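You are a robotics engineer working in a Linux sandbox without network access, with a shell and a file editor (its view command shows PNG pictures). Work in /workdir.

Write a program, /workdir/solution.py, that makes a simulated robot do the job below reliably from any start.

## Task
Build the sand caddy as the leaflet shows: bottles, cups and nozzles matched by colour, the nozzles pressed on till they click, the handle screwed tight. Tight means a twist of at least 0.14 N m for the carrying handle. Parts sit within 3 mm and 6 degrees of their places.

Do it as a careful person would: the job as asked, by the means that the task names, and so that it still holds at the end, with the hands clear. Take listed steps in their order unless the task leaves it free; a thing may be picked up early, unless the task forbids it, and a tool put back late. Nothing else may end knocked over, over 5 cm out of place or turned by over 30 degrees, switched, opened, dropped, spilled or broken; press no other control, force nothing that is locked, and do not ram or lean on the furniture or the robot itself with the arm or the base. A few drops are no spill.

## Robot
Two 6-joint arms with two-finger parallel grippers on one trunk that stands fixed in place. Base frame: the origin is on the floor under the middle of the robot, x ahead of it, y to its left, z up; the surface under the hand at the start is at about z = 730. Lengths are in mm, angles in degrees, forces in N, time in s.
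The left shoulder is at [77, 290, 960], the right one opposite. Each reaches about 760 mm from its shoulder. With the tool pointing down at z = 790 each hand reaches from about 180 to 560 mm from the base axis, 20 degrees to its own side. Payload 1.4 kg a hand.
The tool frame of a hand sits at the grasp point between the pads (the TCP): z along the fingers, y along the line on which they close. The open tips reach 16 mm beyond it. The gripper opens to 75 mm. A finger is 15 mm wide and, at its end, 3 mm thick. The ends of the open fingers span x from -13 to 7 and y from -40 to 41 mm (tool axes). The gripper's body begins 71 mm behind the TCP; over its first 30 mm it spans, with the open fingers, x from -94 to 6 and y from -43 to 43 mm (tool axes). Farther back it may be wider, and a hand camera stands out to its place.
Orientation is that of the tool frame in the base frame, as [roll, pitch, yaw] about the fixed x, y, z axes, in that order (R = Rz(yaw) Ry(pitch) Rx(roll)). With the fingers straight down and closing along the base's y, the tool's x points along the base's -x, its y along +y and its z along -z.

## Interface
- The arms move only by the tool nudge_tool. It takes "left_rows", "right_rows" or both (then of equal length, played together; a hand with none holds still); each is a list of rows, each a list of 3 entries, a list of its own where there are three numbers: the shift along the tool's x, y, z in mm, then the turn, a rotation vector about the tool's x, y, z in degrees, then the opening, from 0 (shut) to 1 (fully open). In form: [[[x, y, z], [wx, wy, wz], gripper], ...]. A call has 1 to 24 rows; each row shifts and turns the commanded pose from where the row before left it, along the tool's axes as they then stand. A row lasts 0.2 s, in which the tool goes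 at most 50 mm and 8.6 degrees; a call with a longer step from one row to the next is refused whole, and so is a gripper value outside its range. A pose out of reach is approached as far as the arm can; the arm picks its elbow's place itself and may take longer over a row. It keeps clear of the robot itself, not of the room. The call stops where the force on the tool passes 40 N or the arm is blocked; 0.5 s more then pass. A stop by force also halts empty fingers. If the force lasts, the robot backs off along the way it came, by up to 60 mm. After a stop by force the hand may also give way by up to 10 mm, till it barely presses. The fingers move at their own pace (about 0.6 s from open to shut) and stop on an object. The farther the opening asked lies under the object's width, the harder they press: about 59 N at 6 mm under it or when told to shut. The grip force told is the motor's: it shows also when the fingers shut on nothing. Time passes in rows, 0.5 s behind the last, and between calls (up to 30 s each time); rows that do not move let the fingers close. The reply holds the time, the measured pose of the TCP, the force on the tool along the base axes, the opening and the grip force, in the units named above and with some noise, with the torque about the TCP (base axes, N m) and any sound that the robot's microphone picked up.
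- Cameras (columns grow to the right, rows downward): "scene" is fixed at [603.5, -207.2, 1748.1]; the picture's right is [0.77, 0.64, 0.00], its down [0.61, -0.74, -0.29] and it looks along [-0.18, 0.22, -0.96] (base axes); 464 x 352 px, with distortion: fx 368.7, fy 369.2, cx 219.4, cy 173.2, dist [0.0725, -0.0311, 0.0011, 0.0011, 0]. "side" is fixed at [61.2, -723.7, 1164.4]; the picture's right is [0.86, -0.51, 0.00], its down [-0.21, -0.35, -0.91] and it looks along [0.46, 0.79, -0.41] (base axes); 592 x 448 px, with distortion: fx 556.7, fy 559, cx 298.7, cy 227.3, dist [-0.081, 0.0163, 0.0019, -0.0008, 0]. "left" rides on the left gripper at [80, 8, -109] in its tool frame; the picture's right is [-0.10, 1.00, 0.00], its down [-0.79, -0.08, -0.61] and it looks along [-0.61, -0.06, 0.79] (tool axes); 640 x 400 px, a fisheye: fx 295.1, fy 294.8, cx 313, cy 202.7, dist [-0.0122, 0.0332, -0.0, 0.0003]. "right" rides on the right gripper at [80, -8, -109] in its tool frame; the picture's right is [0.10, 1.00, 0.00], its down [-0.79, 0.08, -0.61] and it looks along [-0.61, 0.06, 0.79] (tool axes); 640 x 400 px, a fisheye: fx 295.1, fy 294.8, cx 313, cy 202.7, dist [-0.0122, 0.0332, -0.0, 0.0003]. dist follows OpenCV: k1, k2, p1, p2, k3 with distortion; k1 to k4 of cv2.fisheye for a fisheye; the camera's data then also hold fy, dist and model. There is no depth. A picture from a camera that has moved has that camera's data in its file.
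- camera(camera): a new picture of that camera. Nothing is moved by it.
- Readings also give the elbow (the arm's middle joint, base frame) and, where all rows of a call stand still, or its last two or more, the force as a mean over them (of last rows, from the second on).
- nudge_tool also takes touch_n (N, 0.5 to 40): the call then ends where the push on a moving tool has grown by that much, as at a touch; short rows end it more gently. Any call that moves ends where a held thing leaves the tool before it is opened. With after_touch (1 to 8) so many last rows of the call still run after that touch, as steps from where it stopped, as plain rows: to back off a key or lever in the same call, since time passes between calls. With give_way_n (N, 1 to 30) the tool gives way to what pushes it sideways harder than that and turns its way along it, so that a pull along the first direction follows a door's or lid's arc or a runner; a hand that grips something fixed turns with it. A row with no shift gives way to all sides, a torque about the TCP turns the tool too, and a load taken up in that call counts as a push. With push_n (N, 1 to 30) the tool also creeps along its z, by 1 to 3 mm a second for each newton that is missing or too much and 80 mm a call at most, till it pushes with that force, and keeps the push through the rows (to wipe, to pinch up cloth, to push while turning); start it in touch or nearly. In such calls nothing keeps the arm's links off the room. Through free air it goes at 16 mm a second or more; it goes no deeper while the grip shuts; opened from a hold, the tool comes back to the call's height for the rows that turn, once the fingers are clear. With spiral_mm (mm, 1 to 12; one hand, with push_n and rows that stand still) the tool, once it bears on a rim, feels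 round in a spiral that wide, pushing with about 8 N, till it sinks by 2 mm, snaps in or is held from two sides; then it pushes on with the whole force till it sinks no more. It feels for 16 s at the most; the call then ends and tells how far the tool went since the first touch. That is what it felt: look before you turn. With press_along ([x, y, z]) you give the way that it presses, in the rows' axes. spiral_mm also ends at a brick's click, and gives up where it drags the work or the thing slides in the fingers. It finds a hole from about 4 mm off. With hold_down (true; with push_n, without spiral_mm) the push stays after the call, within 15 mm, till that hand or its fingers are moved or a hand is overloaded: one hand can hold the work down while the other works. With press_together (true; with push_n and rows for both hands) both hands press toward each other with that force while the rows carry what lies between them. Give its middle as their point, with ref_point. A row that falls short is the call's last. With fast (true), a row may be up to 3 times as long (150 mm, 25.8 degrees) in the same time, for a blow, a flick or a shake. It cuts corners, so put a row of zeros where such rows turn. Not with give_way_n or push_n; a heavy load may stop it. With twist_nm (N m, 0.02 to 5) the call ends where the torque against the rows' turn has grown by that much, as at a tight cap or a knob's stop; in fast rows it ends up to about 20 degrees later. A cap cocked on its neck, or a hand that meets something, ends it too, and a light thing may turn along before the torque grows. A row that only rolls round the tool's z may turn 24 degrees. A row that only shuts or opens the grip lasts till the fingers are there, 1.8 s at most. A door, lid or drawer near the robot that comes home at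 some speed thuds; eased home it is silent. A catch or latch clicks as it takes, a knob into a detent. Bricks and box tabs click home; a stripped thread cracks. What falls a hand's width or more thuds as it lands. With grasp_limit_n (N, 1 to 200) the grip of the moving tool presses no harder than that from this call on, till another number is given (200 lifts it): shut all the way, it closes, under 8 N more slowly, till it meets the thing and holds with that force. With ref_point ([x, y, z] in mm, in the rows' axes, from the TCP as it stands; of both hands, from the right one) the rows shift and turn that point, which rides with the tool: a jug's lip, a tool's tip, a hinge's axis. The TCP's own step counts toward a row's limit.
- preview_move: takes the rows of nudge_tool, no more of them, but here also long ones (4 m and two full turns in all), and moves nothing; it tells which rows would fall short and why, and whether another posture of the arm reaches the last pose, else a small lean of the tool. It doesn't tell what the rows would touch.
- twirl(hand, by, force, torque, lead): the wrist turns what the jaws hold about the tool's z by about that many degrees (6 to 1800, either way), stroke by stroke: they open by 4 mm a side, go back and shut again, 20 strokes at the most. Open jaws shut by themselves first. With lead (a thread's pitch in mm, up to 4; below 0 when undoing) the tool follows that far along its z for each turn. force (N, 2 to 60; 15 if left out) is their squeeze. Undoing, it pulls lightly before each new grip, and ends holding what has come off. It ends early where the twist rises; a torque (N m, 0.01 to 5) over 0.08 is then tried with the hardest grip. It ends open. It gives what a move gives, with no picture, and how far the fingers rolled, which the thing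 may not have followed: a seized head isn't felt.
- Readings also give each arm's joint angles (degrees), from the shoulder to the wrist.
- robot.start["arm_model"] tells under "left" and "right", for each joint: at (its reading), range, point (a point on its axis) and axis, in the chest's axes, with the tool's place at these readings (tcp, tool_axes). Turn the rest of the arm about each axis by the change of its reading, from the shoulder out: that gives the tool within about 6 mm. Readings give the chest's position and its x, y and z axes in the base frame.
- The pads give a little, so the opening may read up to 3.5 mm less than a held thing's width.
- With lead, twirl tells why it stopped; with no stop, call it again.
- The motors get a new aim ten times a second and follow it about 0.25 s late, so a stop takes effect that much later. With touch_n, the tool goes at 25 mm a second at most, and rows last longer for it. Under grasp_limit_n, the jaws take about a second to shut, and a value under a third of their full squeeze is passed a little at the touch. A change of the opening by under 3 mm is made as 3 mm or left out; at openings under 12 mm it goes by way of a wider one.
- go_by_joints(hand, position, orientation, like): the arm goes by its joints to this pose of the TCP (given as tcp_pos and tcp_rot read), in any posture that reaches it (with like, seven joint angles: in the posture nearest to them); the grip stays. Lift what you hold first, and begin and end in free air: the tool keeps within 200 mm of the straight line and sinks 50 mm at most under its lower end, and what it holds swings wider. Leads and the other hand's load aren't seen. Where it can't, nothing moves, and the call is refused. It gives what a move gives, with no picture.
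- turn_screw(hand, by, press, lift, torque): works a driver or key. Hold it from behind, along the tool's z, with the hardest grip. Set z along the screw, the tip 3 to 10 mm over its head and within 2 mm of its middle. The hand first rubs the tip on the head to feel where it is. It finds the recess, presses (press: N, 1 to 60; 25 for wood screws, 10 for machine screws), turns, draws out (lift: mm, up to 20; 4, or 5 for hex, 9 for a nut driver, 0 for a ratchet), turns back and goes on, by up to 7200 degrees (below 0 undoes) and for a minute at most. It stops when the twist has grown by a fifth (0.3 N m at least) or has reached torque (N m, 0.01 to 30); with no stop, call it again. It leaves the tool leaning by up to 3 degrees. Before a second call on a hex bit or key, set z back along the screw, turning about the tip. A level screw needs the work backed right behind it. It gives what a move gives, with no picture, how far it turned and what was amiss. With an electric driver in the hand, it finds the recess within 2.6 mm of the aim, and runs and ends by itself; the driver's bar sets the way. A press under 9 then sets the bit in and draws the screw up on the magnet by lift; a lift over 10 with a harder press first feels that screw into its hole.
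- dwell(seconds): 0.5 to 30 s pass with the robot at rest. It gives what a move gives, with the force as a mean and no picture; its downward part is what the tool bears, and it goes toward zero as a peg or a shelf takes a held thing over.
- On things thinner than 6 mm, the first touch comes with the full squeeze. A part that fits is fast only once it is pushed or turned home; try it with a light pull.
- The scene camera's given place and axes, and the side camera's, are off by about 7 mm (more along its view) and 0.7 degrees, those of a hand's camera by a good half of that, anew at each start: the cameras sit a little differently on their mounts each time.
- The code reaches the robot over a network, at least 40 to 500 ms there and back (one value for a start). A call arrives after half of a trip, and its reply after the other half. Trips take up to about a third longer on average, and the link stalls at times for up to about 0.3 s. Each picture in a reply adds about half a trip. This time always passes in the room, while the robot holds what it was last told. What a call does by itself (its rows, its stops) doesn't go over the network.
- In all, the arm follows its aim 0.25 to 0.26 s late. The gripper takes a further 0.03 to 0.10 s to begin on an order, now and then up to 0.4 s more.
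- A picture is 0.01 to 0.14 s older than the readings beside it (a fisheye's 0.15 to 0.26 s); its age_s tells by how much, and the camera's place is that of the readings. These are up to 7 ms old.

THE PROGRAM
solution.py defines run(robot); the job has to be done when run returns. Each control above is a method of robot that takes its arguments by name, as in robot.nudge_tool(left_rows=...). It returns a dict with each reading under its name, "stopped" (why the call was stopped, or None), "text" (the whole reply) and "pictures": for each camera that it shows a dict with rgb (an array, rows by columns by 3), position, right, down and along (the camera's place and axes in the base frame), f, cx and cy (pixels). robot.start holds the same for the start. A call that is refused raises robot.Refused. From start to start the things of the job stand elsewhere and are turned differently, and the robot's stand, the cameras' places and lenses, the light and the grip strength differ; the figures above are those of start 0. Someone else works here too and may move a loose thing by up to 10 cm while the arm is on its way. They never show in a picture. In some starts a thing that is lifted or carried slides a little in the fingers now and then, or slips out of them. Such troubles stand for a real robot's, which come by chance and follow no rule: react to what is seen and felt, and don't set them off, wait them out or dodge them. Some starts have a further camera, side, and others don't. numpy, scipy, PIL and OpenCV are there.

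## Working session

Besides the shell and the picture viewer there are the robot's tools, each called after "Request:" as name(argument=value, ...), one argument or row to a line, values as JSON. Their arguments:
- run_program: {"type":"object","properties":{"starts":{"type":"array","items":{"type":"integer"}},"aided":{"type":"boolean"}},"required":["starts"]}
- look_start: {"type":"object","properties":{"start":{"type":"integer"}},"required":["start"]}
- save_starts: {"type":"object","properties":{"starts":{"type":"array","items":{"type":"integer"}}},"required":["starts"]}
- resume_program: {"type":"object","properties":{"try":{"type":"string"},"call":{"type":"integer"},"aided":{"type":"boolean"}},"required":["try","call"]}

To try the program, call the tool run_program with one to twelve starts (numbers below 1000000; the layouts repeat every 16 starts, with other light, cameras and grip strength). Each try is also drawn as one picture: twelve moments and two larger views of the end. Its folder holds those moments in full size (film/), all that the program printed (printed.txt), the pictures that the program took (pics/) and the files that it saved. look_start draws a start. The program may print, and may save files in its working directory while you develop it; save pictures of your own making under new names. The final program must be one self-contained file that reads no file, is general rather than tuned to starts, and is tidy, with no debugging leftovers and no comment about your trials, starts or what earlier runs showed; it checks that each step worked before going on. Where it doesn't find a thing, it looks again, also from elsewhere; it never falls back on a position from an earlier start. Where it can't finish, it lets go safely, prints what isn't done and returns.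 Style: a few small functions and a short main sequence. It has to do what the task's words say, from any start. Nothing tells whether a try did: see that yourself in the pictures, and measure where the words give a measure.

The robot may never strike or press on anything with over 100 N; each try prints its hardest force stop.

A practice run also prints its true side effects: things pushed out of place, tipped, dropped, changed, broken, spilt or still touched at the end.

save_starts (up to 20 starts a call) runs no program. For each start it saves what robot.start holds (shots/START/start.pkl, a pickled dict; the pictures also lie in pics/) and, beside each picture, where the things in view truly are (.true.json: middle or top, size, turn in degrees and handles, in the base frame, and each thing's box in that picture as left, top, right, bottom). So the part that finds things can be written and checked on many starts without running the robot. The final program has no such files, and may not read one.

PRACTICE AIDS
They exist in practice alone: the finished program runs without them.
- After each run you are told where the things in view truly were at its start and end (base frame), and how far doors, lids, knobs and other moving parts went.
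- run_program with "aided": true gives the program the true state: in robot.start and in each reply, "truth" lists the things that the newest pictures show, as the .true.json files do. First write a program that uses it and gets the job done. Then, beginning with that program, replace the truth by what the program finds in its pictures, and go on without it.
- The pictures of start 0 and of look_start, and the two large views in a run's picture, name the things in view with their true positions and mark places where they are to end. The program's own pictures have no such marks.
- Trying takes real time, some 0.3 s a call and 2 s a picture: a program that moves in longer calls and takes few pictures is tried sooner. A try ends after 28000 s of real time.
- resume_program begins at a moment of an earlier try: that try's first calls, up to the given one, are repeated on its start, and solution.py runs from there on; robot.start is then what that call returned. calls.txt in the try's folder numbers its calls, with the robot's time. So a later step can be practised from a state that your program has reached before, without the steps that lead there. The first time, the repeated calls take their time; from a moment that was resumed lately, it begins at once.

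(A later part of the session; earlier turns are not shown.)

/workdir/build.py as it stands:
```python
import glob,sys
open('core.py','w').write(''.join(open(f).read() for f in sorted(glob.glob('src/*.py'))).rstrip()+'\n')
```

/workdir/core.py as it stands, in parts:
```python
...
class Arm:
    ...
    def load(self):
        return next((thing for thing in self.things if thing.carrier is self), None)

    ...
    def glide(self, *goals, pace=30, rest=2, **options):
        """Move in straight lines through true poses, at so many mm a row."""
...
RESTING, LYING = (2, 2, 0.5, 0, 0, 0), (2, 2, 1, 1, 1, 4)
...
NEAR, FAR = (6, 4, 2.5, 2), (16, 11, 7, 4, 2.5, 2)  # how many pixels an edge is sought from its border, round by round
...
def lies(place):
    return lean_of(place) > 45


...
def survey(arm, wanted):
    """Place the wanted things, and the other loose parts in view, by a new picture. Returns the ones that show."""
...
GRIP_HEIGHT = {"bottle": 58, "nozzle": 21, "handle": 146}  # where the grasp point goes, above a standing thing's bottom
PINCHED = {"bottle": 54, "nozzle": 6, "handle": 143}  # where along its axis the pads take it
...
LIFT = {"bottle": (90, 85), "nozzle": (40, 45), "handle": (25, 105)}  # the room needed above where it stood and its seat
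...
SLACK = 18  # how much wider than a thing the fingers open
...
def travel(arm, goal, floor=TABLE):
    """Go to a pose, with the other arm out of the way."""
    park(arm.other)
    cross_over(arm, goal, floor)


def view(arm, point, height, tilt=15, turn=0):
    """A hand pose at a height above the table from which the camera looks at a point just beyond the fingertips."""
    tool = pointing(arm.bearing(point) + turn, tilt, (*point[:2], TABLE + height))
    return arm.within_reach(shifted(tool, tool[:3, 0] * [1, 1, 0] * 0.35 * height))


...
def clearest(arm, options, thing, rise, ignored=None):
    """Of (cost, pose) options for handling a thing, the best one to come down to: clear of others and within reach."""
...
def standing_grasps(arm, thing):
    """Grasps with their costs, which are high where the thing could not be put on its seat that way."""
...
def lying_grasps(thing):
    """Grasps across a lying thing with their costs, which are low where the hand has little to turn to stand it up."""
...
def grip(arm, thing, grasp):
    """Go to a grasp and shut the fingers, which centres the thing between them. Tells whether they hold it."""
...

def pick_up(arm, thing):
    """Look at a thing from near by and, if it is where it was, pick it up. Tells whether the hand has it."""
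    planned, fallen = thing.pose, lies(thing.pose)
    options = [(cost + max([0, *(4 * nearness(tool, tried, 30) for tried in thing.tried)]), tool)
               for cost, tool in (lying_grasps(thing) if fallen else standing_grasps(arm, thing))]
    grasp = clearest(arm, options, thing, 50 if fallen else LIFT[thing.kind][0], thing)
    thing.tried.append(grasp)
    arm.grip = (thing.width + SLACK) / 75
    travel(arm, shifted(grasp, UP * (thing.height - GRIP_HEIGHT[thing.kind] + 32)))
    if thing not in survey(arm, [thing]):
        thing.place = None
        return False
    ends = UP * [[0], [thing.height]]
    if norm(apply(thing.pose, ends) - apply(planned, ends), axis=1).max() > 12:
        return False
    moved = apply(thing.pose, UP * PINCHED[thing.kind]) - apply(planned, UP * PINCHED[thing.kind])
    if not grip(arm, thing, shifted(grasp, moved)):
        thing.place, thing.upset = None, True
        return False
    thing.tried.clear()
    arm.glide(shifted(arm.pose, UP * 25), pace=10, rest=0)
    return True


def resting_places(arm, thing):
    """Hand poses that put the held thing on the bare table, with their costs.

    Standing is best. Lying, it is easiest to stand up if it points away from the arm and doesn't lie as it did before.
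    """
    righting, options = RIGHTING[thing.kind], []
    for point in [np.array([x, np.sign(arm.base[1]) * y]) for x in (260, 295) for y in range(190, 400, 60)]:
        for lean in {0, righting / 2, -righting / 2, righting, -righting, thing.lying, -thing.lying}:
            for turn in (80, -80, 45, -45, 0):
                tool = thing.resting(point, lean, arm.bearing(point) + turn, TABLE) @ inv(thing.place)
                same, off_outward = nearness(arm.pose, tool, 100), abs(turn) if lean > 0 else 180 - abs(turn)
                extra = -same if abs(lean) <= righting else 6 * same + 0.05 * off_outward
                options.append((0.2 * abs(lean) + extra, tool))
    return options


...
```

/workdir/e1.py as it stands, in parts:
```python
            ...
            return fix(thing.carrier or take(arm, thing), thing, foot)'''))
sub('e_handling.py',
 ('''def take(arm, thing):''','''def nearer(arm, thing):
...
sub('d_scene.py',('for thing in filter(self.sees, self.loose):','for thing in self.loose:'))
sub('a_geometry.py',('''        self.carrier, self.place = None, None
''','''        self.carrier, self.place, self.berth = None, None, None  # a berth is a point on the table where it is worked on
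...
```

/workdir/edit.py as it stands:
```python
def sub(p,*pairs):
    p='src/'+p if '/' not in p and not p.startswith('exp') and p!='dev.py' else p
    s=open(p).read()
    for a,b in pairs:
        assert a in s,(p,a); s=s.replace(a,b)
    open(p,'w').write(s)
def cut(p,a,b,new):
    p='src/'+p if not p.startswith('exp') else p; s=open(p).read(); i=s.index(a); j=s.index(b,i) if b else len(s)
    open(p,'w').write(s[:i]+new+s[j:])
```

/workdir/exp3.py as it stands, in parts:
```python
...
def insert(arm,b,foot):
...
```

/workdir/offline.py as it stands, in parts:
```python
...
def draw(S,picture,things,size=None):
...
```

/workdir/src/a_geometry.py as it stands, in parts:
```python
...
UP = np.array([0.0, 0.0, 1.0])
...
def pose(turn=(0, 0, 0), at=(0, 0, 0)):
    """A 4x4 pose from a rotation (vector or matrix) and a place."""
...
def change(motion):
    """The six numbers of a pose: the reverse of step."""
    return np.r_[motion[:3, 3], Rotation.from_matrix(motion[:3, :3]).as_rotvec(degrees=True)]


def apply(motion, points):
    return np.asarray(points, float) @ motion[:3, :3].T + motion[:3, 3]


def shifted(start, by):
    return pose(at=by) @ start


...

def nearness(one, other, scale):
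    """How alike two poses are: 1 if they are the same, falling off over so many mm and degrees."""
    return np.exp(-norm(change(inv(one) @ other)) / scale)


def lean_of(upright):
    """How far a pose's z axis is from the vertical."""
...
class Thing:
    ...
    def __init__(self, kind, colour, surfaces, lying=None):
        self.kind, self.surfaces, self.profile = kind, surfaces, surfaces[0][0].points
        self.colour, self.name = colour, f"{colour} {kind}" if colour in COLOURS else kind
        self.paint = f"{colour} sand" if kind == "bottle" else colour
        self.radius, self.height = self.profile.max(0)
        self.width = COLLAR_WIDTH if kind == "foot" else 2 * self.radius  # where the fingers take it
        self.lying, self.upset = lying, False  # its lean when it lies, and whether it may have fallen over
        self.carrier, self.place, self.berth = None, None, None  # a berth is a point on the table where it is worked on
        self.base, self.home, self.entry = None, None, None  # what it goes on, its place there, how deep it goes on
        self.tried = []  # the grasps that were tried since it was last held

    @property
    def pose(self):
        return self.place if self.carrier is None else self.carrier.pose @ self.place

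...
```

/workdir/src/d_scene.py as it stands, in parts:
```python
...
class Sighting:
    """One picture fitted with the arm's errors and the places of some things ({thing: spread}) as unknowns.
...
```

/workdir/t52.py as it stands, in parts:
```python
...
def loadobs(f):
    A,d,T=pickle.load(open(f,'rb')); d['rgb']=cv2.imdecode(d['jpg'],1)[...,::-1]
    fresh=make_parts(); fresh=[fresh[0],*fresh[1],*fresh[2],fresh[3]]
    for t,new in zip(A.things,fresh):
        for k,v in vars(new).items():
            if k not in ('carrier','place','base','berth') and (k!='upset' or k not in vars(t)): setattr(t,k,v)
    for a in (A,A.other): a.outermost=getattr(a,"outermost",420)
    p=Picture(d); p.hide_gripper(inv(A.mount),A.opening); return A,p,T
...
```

```bash
cd /workdir && awk '/dropped yellow/{p=1} p' runs/063_start8012/dev.txt | grep -E "CHAOS|^PICK_UP|pick_up|grip ->|set_down|PRINT|!!|yellow bottle:" | grep -v preview_move | cut -c1-190 | head -40; echo; grep -B8 -A6 "passed its limit" runs/063_start8014/dev.txt | cut -c1-240
```

```text
CHAOS dropped yellow bottle call 340 from [515.12 412.98 754.22]
PRINT Trying again: the yellow bottle has slipped
   best of 31 (lean 88) 83 call 347 yellow bottle:0.89 moved [-2.03  1.72 -0.96  1.07  2.01  3.93] pass [-0.01 -0.   -0.04] 0.1s
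PICK_UP yellow bottle call 347 left est (array([443.98, 149.82, 749.04]), 88) true ([440.0, 154.0, 747.0], -114.0, 90, [729.0, 764.0])
   fit 85 call 351 yellow bottle:0.29 moved [-1.72 -1.36 -0.55 -0.42 -0.9   1.72] pass [-0.09  0.12 -0.04] 0.1s
   best of 36 (lean 89) 86 call 351 yellow bottle:0.29 moved [-1.72 -1.36 -0.55 -0.42 -0.9   1.72] pass [-0.09  0.12 -0.04] 0.1s
   pick_up -> False call 351 est None true ([440.0, 154.0, 747.0], -114.0, 90, [729.0, 764.0]) tool -26 44
   best of 30 (lean 89) 88 call 354 yellow bottle:0.74 moved [-9.05  5.96 -0.71  0.43  0.83  5.7 ] pass [-0.01 -0.01 -0.03] 0.1s
PICK_UP yellow bottle call 354 left est (array([440.11, 149.22, 749.29]), 89) true ([440.0, 154.0, 747.0], -114.0, 90, [729.0, 764.0])
   fit 89 call 358 yellow bottle:0.31 moved [ 0.06 -0.05 -0.21 -0.16 -0.34 -0.65] pass [-0.02  0.   -0.03] 0.1s
   best of 37 (lean 92) 90 call 358 yellow bottle:0.32 moved [ 6.44 -1.8  -1.48 -1.15 -2.55  2.94] pass [ 0.01 -0.   -0.01] 0.1s
   pick_up -> False call 358 est None true ([440.0, 154.0, 747.0], -114.0, 90, [729.0, 764.0]) tool -24 44
   best of 32 (lean 87) 92 call 361 yellow bottle:0.82 moved [-5.3  -5.62 -1.87  2.01  2.16 35.1 ] pass [-0.01  0.01 -0.07] 0.1s
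PICK_UP yellow bottle call 361 left est (array([443.88, 146.79, 748.13]), 87) true ([440.0, 154.0, 747.0], -114.0, 90, [729.0, 764.0])
   fit 94 call 365 yellow bottle:0.30 moved [-1.28  0.21 -1.03 -0.33 -0.67 -2.09] pass [-0.15  0.02 -0.09] 0.1s
   best of 36 (lean 88) 95 call 365 yellow bottle:0.30 moved [-1.28  0.21 -1.03 -0.33 -0.67 -2.09] pass [-0.15  0.02 -0.09] 0.1s
   pick_up -> False call 365 est None true ([440.0, 154.0, 747.0], -114.0, 90, [729.0, 764.0]) tool -25 44
   best of 31 (lean 88) 97 call 368 yellow bottle:0.69 moved [-8.21  1.81 -0.97  0.7   1.36  6.19] pass [-0.01 -0.   -0.04] 0.1s
PICK_UP yellow bottle call 368 left est (array([441.13, 145.35, 749.03]), 88) true ([440.0, 154.0, 747.0], -114.0, 90, [729.0, 764.0])
   fit 98 call 372 yellow bottle:0.33 moved [ 0.53  2.12 -0.54 -0.38 -0.83 -1.54] pass [-0.07 -0.13 -0.05] 0.1s
   best of 39 (lean 89) 99 call 372 yellow bottle:0.33 moved [ 0.53  2.12 -0.54 -0.38 -0.83 -1.54] pass [-0.07 -0.13 -0.05] 0.1s
   pick_up -> False call 372 est None true ([440.0, 154.0, 747.0], -114.0, 90, [729.0, 764.0]) tool -24 44
   best of 30 (lean 88) 101 call 375 yellow bottle:0.82 moved [ -5.6   10.93  -0.69   0.33   1.48 -25.56] pass [-0.01 -0.02 -0.03] 0.1s
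PICK_UP yellow bottle call 375 left est (array([442.05, 149.7 , 749.31]), 88) true ([440.0, 154.0, 747.0], -114.0, 90, [729.0, 764.0])
   fit 102 call 379 yellow bottle:0.34 moved [-1.16 -0.71 -0.52 -0.36 -0.76  0.51] pass [-0.08  0.07 -0.04] 0.1s
   best of 37 (lean 89) 103 call 379 yellow bottle:0.34 moved [-1.16 -0.71 -0.52 -0.36 -0.76  0.51] pass [-0.08  0.07 -0.04] 0.1s
   pick_up -> False call 379 est None true ([440.0, 154.0, 747.0], -114.0, 90, [729.0, 764.0]) tool -25 43
   best of 31 (lean 88) 105 call 382 yellow bottle:0.78 moved [-2.66  0.98 -0.94  0.87  1.67  4.98] pass [-0.01 -0.   -0.04] 0.1s
PICK_UP yellow bottle call 382 left est (array([442.67, 147.77, 749.06]), 88) true ([440.0, 154.0, 747.0], -114.0, 90, [729.0, 764.0])
   fit 107 call 386 yellow bottle:0.34 moved [-1.05  0.26 -0.67 -0.54 -1.15  0.06] pass [-0.1   0.01 -0.05] 0.1s
   best of 39 (lean 89) 108 call 386 yellow bottle:0.34 moved [-1.05  0.26 -0.67 -0.54 -1.15  0.06] pass [-0.1   0.01 -0.05] 0.1s
   pick_up -> False call 386 est None true ([440.0, 154.0, 747.0], -114.0, 90, [729.0, 764.0]) tool -25 44
   best of 31 (lean 88) 110 call 389 yellow bottle:0.90 moved [-2.06  1.73 -0.81  1.02  1.91  3.9 ] pass [-0.   -0.   -0.03] 0.1s
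PICK_UP yellow bottle call 389 left est (array([443.66, 149.75, 749.19]), 88) true ([440.0, 154.0, 747.0], -114.0, 90, [729.0, 764.0])
   fit 112 call 393 yellow bottle:0.35 moved [-1.84 -0.97 -0.61 -0.67 -1.41  1.  ] pass [-0.1   0.11 -0.04] 0.1s
   best of 37 (lean 89) 113 call 393 yellow bottle:0.35 moved [-1.84 -0.97 -0.61 -0.67 -1.41  1.  ] pass [-0.1   0.11 -0.04] 0.1s
   pick_up -> False call 393 est None true ([440.0, 154.0, 747.0], -114.0, 90, [729.0, 764.0]) tool -26 44
   best of 30 (lean 89) 115 call 396 yellow bottle:0.68 moved [-10.92   5.7   -0.71   0.49   0.95   5.41] pass [-0.02 -0.01 -0.03] 0.1s
PICK_UP yellow bottle call 396 left est (array([440.89, 148.98, 749.29]), 89) true ([440.0, 154.0, 747.0], -114.0, 90, [729.0, 764.0])
   fit 116 call 400 yellow bottle:0.32 moved [-0.04  0.34 -0.51 -0.2  -0.42 -0.33] pass [-0.06 -0.02 -0.05] 0.1s

   pick_up -> False call 387 est None true ([387.0, 50.0, 747.0], -128.0, 90, [726.0, 768.0]) tool -42 46
   glide call 388 t 609.1 to [461.55 310.   955.  ] miss [-0.18  0.93 -0.32] dq [-0.04  0.17 -0.18  0.21  0.22 -0.  ] lead [-0.38  0.63 -0.47  0.29  0.31  0.44] trim [-0.  0.  0.  0.  0. -0.]
   best of 25 (lean 88) 105 call 390 red bottle:0.73 moved [-4.79  1.03 -0.51  1.69  1.39 19.09] pass [-0.01 -0.   -0.02] 0.1s
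PICK_UP red bottle call 390 left est (array([386.46,  64.76, 749.49]), 88) true ([387.0, 51.0, 747.0], -128.0, 90, [726.0, 767.0])
   glide call 392 t 618.3 to [372.65  76.72 803.96] miss [-5.4  -0.24 -4.  ] dq [ 0.54  0.23  0.75 -0.53  0.05  0.14] lead [-0.12  0.57 -0.1   0.04 -0.37 -0.41] trim [-0.  0.  0.  0.  0. -0.]
   fit 106 call 394 red bottle:0.44 moved [-1.24 -1.38 -0.28 -0.37 -0.43  0.2 ] pass [-0.03  0.12 -0.03] 0.1s
   best of 23 (lean 88) 107 call 394 red bottle:0.44 moved [-1.24 -1.38 -0.28 -0.37 -0.43  0.2 ] pass [-0.03  0.12 -0.03] 0.1s
GRIP red bottle call 394 left est (array([385.22,  63.38, 749.21]), 88) true ([387.0, 51.0, 747.0], -128.0, 90, [726.0, 767.0])
   !! 395 nudge_tool stopped in row 5 (left hand): the force on the tool passed its limit at 40 N (the readings are from after the stop); the commanded pose is now the measured one ['stopped in row 5 (left hand): the force on the tool passe
   glide call 396 t 623.6 to [371.37  75.3  752.53] miss [-3.51  1.25 18.62] dq [ 0.09 -4.92  0.25  5.18 -0.22 -0.2 ] lead [ 0.06 -0.01  0.01 -0.01  0.07  0.01] trim [-0.  0.  0.  0.  0. -0.]
   glide call 397 t 624.9 to [371.37  75.3  752.53] miss [-0.48  1.24  4.21] dq [-0.03 -1.16  0.21  1.04  0.12 -0.2 ] lead [ 0.04  1.96 -0.39 -1.54  0.07  0.31] trim [-0.  0.  0.  0.  0. -0.]
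   glide call 398 t 626.0 to [371.37  75.3  752.53] miss [-0.16  0.98  4.32] dq [-0.03 -1.14  0.1   1.14  0.12 -0.2 ] lead [ 0.08  2.02 -0.58 -1.7  -0.15  0.56] trim [-0.    0.   -0.1   0.    0.    0.09]
   glide call 399 t 627.1 to [371.37  75.3  752.53] miss [-0.15  0.65  4.22] dq [-0.03 -1.08  0.13  0.96  0.04 -0.2 ] lead [ 0.12  2.33 -0.72 -1.88 -0.26  0.77] trim [ 0.01  0.37 -0.09 -0.37 -0.06  0.18]
   glide call 400 t 628.2 to [371.37  75.3  752.53] miss [ 0.43 -0.64  3.82] dq [-0.03 -0.77  0.13  0.27 -0.03  0.4 ] lead [ 0.16  2.39 -0.86 -1.57 -0.25  0.34] trim [ 0.03  0.73 -0.15 -0.73 -0.06  0.26]
   grip -> True call 401 est (array([383.64,  61.57, 749.25]), 88) true ([390.0, 48.0, 747.0], -131.0, 91, [726.0, 767.0]) tool -41 46
```

```bash
cd /workdir && cat > t58.py <<'EOF'
from t52 import *
from offline import draw
ims=[]
for run,n,name in (('063_start8012',351,'yellow bottle'),('063_start8012',379,'yellow bottle'),('063_start8014',394,'red bottle')):
    A,p,T=loadobs(f'runs/{run}/obs/{n}.pkl'); th=[t for t in A.things if t.name==name][0]
    S=Sighting(A,p,{th:LYING},FAR); ims.append(draw(S,p,[th],480))
    ims.append(cv2.resize(np.clip(p.rgb,0,255).astype(np.uint8)[...,::-1],(768,480)))
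cv2.imwrite('pics/m.png',np.vstack([np.hstack(ims[i:i+2]) for i in (0,2,4)]))
EOF
python3 t58.py
```

```text
(no output)
```

View /workdir/pics/m.png

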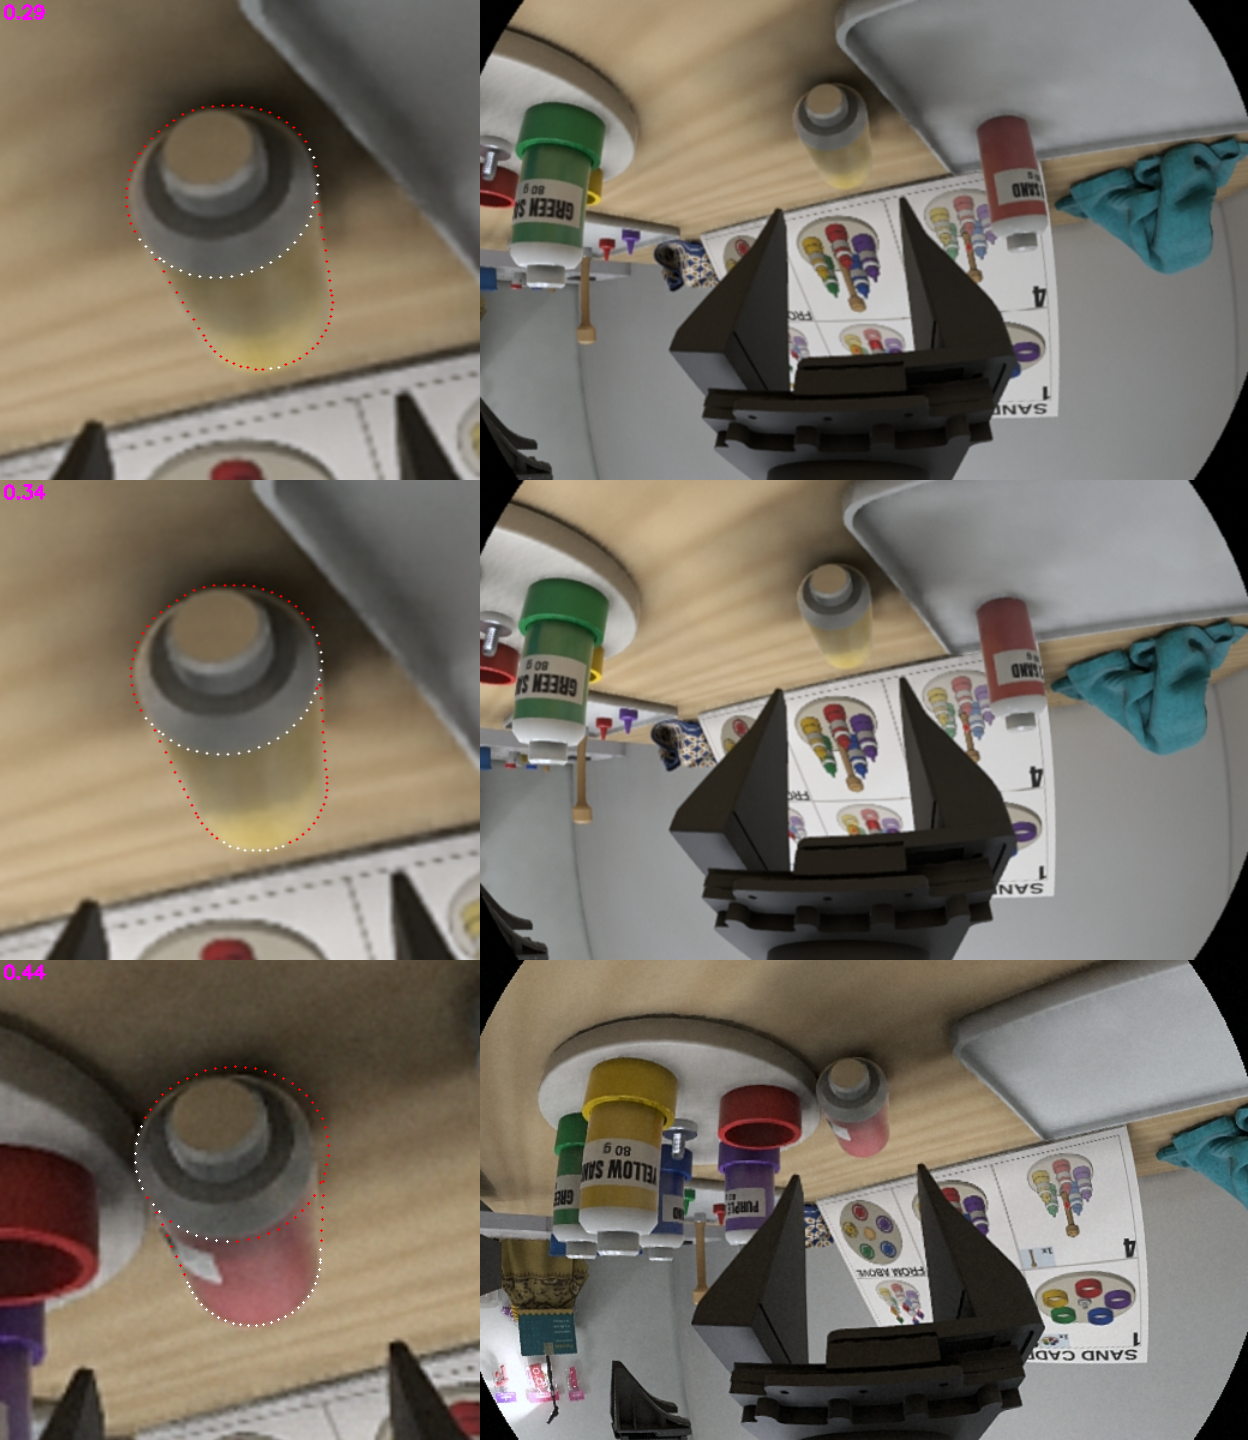

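```bash
cd /workdir && python3 - <<'EOF'
from edit import *
cut('e_handling.py','def pick_up(','def resting_places(','''def pick_up(arm, thing):
    """Look at a thing and, if it is where it was, pick it up. Tells whether the hand has it.

    From near by, a glancing view or the hand's shadow can hide it, so it is then looked at from higher up.
    """
    planned, fallen = thing.pose, lies(thing.pose)
    options = lying_grasps(thing) if fallen else standing_grasps(arm, thing)
    grasp = clearest(arm, options, thing, 50 if fallen else LIFT[thing.kind][0], thing)
    above = shifted(grasp, UP * (thing.height - GRIP_HEIGHT[thing.kind] + 32))
    arm.grip = (thing.width + SLACK) / 75
    for lookout in (above, view(arm, thing.middle, 200, 5)):
        travel(arm, lookout)
        if thing in survey(arm, [thing]):
            break
    else:
        thing.place = None
        return False
    ends = UP * [[0], [thing.height]]
    if norm(apply(thing.pose, ends) - apply(planned, ends), axis=1).max() > 12:
        return False
    moved = apply(thing.pose, UP * PINCHED[thing.kind]) - apply(planned, UP * PINCHED[thing.kind])
    if lookout is not above:
        travel(arm, shifted(above, moved))
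    if not grip(arm, thing, shifted(grasp, moved)):
        thing.place, thing.upset = None, True
        return False
    arm.glide(shifted(arm.pose, UP * 25), pace=10, rest=0)
    return True


''')
sub('a_geometry.py',('''        self.tried = []  # the grasps that were tried since it was last held
''',''),('''def nearness(one, other, scale):
    """How alike two poses are: 1 if they are the same, falling off over so many mm and degrees."""
    return np.exp(-norm(change(inv(one) @ other)) / scale)


''',''))
sub('e_handling.py',('''                same, off_outward = nearness(arm.pose, tool, 100), abs(turn) if lean > 0 else 180 - abs(turn)
                extra = -same if abs(lean) <= righting else 6 * same + 0.05 * off_outward
''','''                move, off_outward = norm(change(inv(arm.pose) @ tool)), abs(turn) if lean > 0 else 180 - abs(turn)
                extra = 0.003 * move if abs(lean) <= righting else 0.05 * off_outward + 6 * np.exp(-move / 100)
'''))
EOF
python3 build.py; awk 'length>140{print FILENAME": "FNR": "length}' core.py
python3 - <<'EOF'
import glob,pickle,sys
sys.path.insert(0,'/workdir'); import core
for run in ['063_start8002']+[d[5:] for d in sorted(glob.glob('runs/05[3-9]_start*')) if int(d.split('start')[1])%16==2]:
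    last=None
    for f in sorted(glob.glob(f'runs/{run}/obs/*.pkl')):
        A,d,T=pickle.load(open(f,'rb')); t=T.get('nozzle tray')
        if t and t['centre']!=last: print(f,A.side,A.pose[:3,3].round(),t['centre'],t['yaw'],T['caddy foot']['centre']); last=t['centre']
EOF
```

```text
runs/063_start8002/obs/007.pkl left [406.  46. 958.] [461.0, -148.0, 738.0] -91.0 [474.0, 110.0, 747.0]
runs/063_start8002/obs/081.pkl left [259. 110. 960.] [457.0, -154.0, 738.0] -88.0 [320.0, 58.0, 747.0]
runs/053_start7042/obs/007.pkl left [405.  46. 956.] [461.0, -148.0, 738.0] -91.0 [474.0, 110.0, 747.0]
runs/053_start7042/obs/073.pkl left [259. 111. 960.] [457.0, -155.0, 738.0] -88.0 [320.0, 57.0, 747.0]
runs/053_start7042/obs/459.pkl right [317.  58. 995.] [456.0, -155.0, 738.0] -88.0 [320.0, 57.0, 747.0]
runs/059_start31010/obs/007.pkl left [405.  47. 956.] [461.0, -148.0, 738.0] -91.0 [474.0, 110.0, 747.0]
runs/059_start31010/obs/080.pkl left [256. 111. 960.] [457.0, -154.0, 738.0] -88.0 [318.0, 57.0, 747.0]
```

```bash
cd /workdir && cat solution.py && wc -l src/*.py core.py && python3 build.py && diff <(cat core_v9.py) core.py | head -80
```

```text
import sys; sys.path.insert(0,'/workdir'); from chaos2 import run
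   212 src/a_geometry.py
   224 src/b_vision.py
   226 src/c_arm.py
   210 src/d_scene.py
   246 src/e_handling.py
   316 src/f_task.py
  1434 core.py
  2868 total
59,63d58
< def nearness(one, other, scale):
<     """How alike two poses are: 1 if they are the same, falling off over so many mm and degrees."""
<     return np.exp(-norm(change(inv(one) @ other)) / scale)
< 
< 
144d138
<         self.tried = []  # the grasps that were tried since it was last held
1023c1017,1020
<     """Look at a thing from near by and, if it is where it was, pick it up. Tells whether the hand has it."""
---
>     """Look at a thing and, if it is where it was, pick it up. Tells whether the hand has it.
> 
>     From near by, a glancing view or the hand's shadow can hide it, so it is then looked at from higher up.
>     """
1025,1026c1022
<     options = [(cost + max([0, *(4 * nearness(tool, tried, 30) for tried in thing.tried)]), tool)
<                for cost, tool in (lying_grasps(thing) if fallen else standing_grasps(arm, thing))]
---
>     options = lying_grasps(thing) if fallen else standing_grasps(arm, thing)
1028c1024
<     thing.tried.append(grasp)
---
>     above = shifted(grasp, UP * (thing.height - GRIP_HEIGHT[thing.kind] + 32))
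1030,1031c1026,1030
<     travel(arm, shifted(grasp, UP * (thing.height - GRIP_HEIGHT[thing.kind] + 32)))
<     if thing not in survey(arm, [thing]):
---
>     for lookout in (above, view(arm, thing.middle, 200, 5)):
>         travel(arm, lookout)
>         if thing in survey(arm, [thing]):
>             break
>     else:
1037a1037,1038
>     if lookout is not above:
>         travel(arm, shifted(above, moved))
1041d1041
<     thing.tried.clear()
1056,1057c1056,1057
<                 same, off_outward = nearness(arm.pose, tool, 100), abs(turn) if lean > 0 else 180 - abs(turn)
<                 extra = -same if abs(lean) <= righting else 6 * same + 0.05 * off_outward
---
>                 move, off_outward = norm(change(inv(arm.pose) @ tool)), abs(turn) if lean > 0 else 180 - abs(turn)
>                 extra = 0.003 * move if abs(lean) <= righting else 0.05 * off_outward + 6 * np.exp(-move / 100)
```

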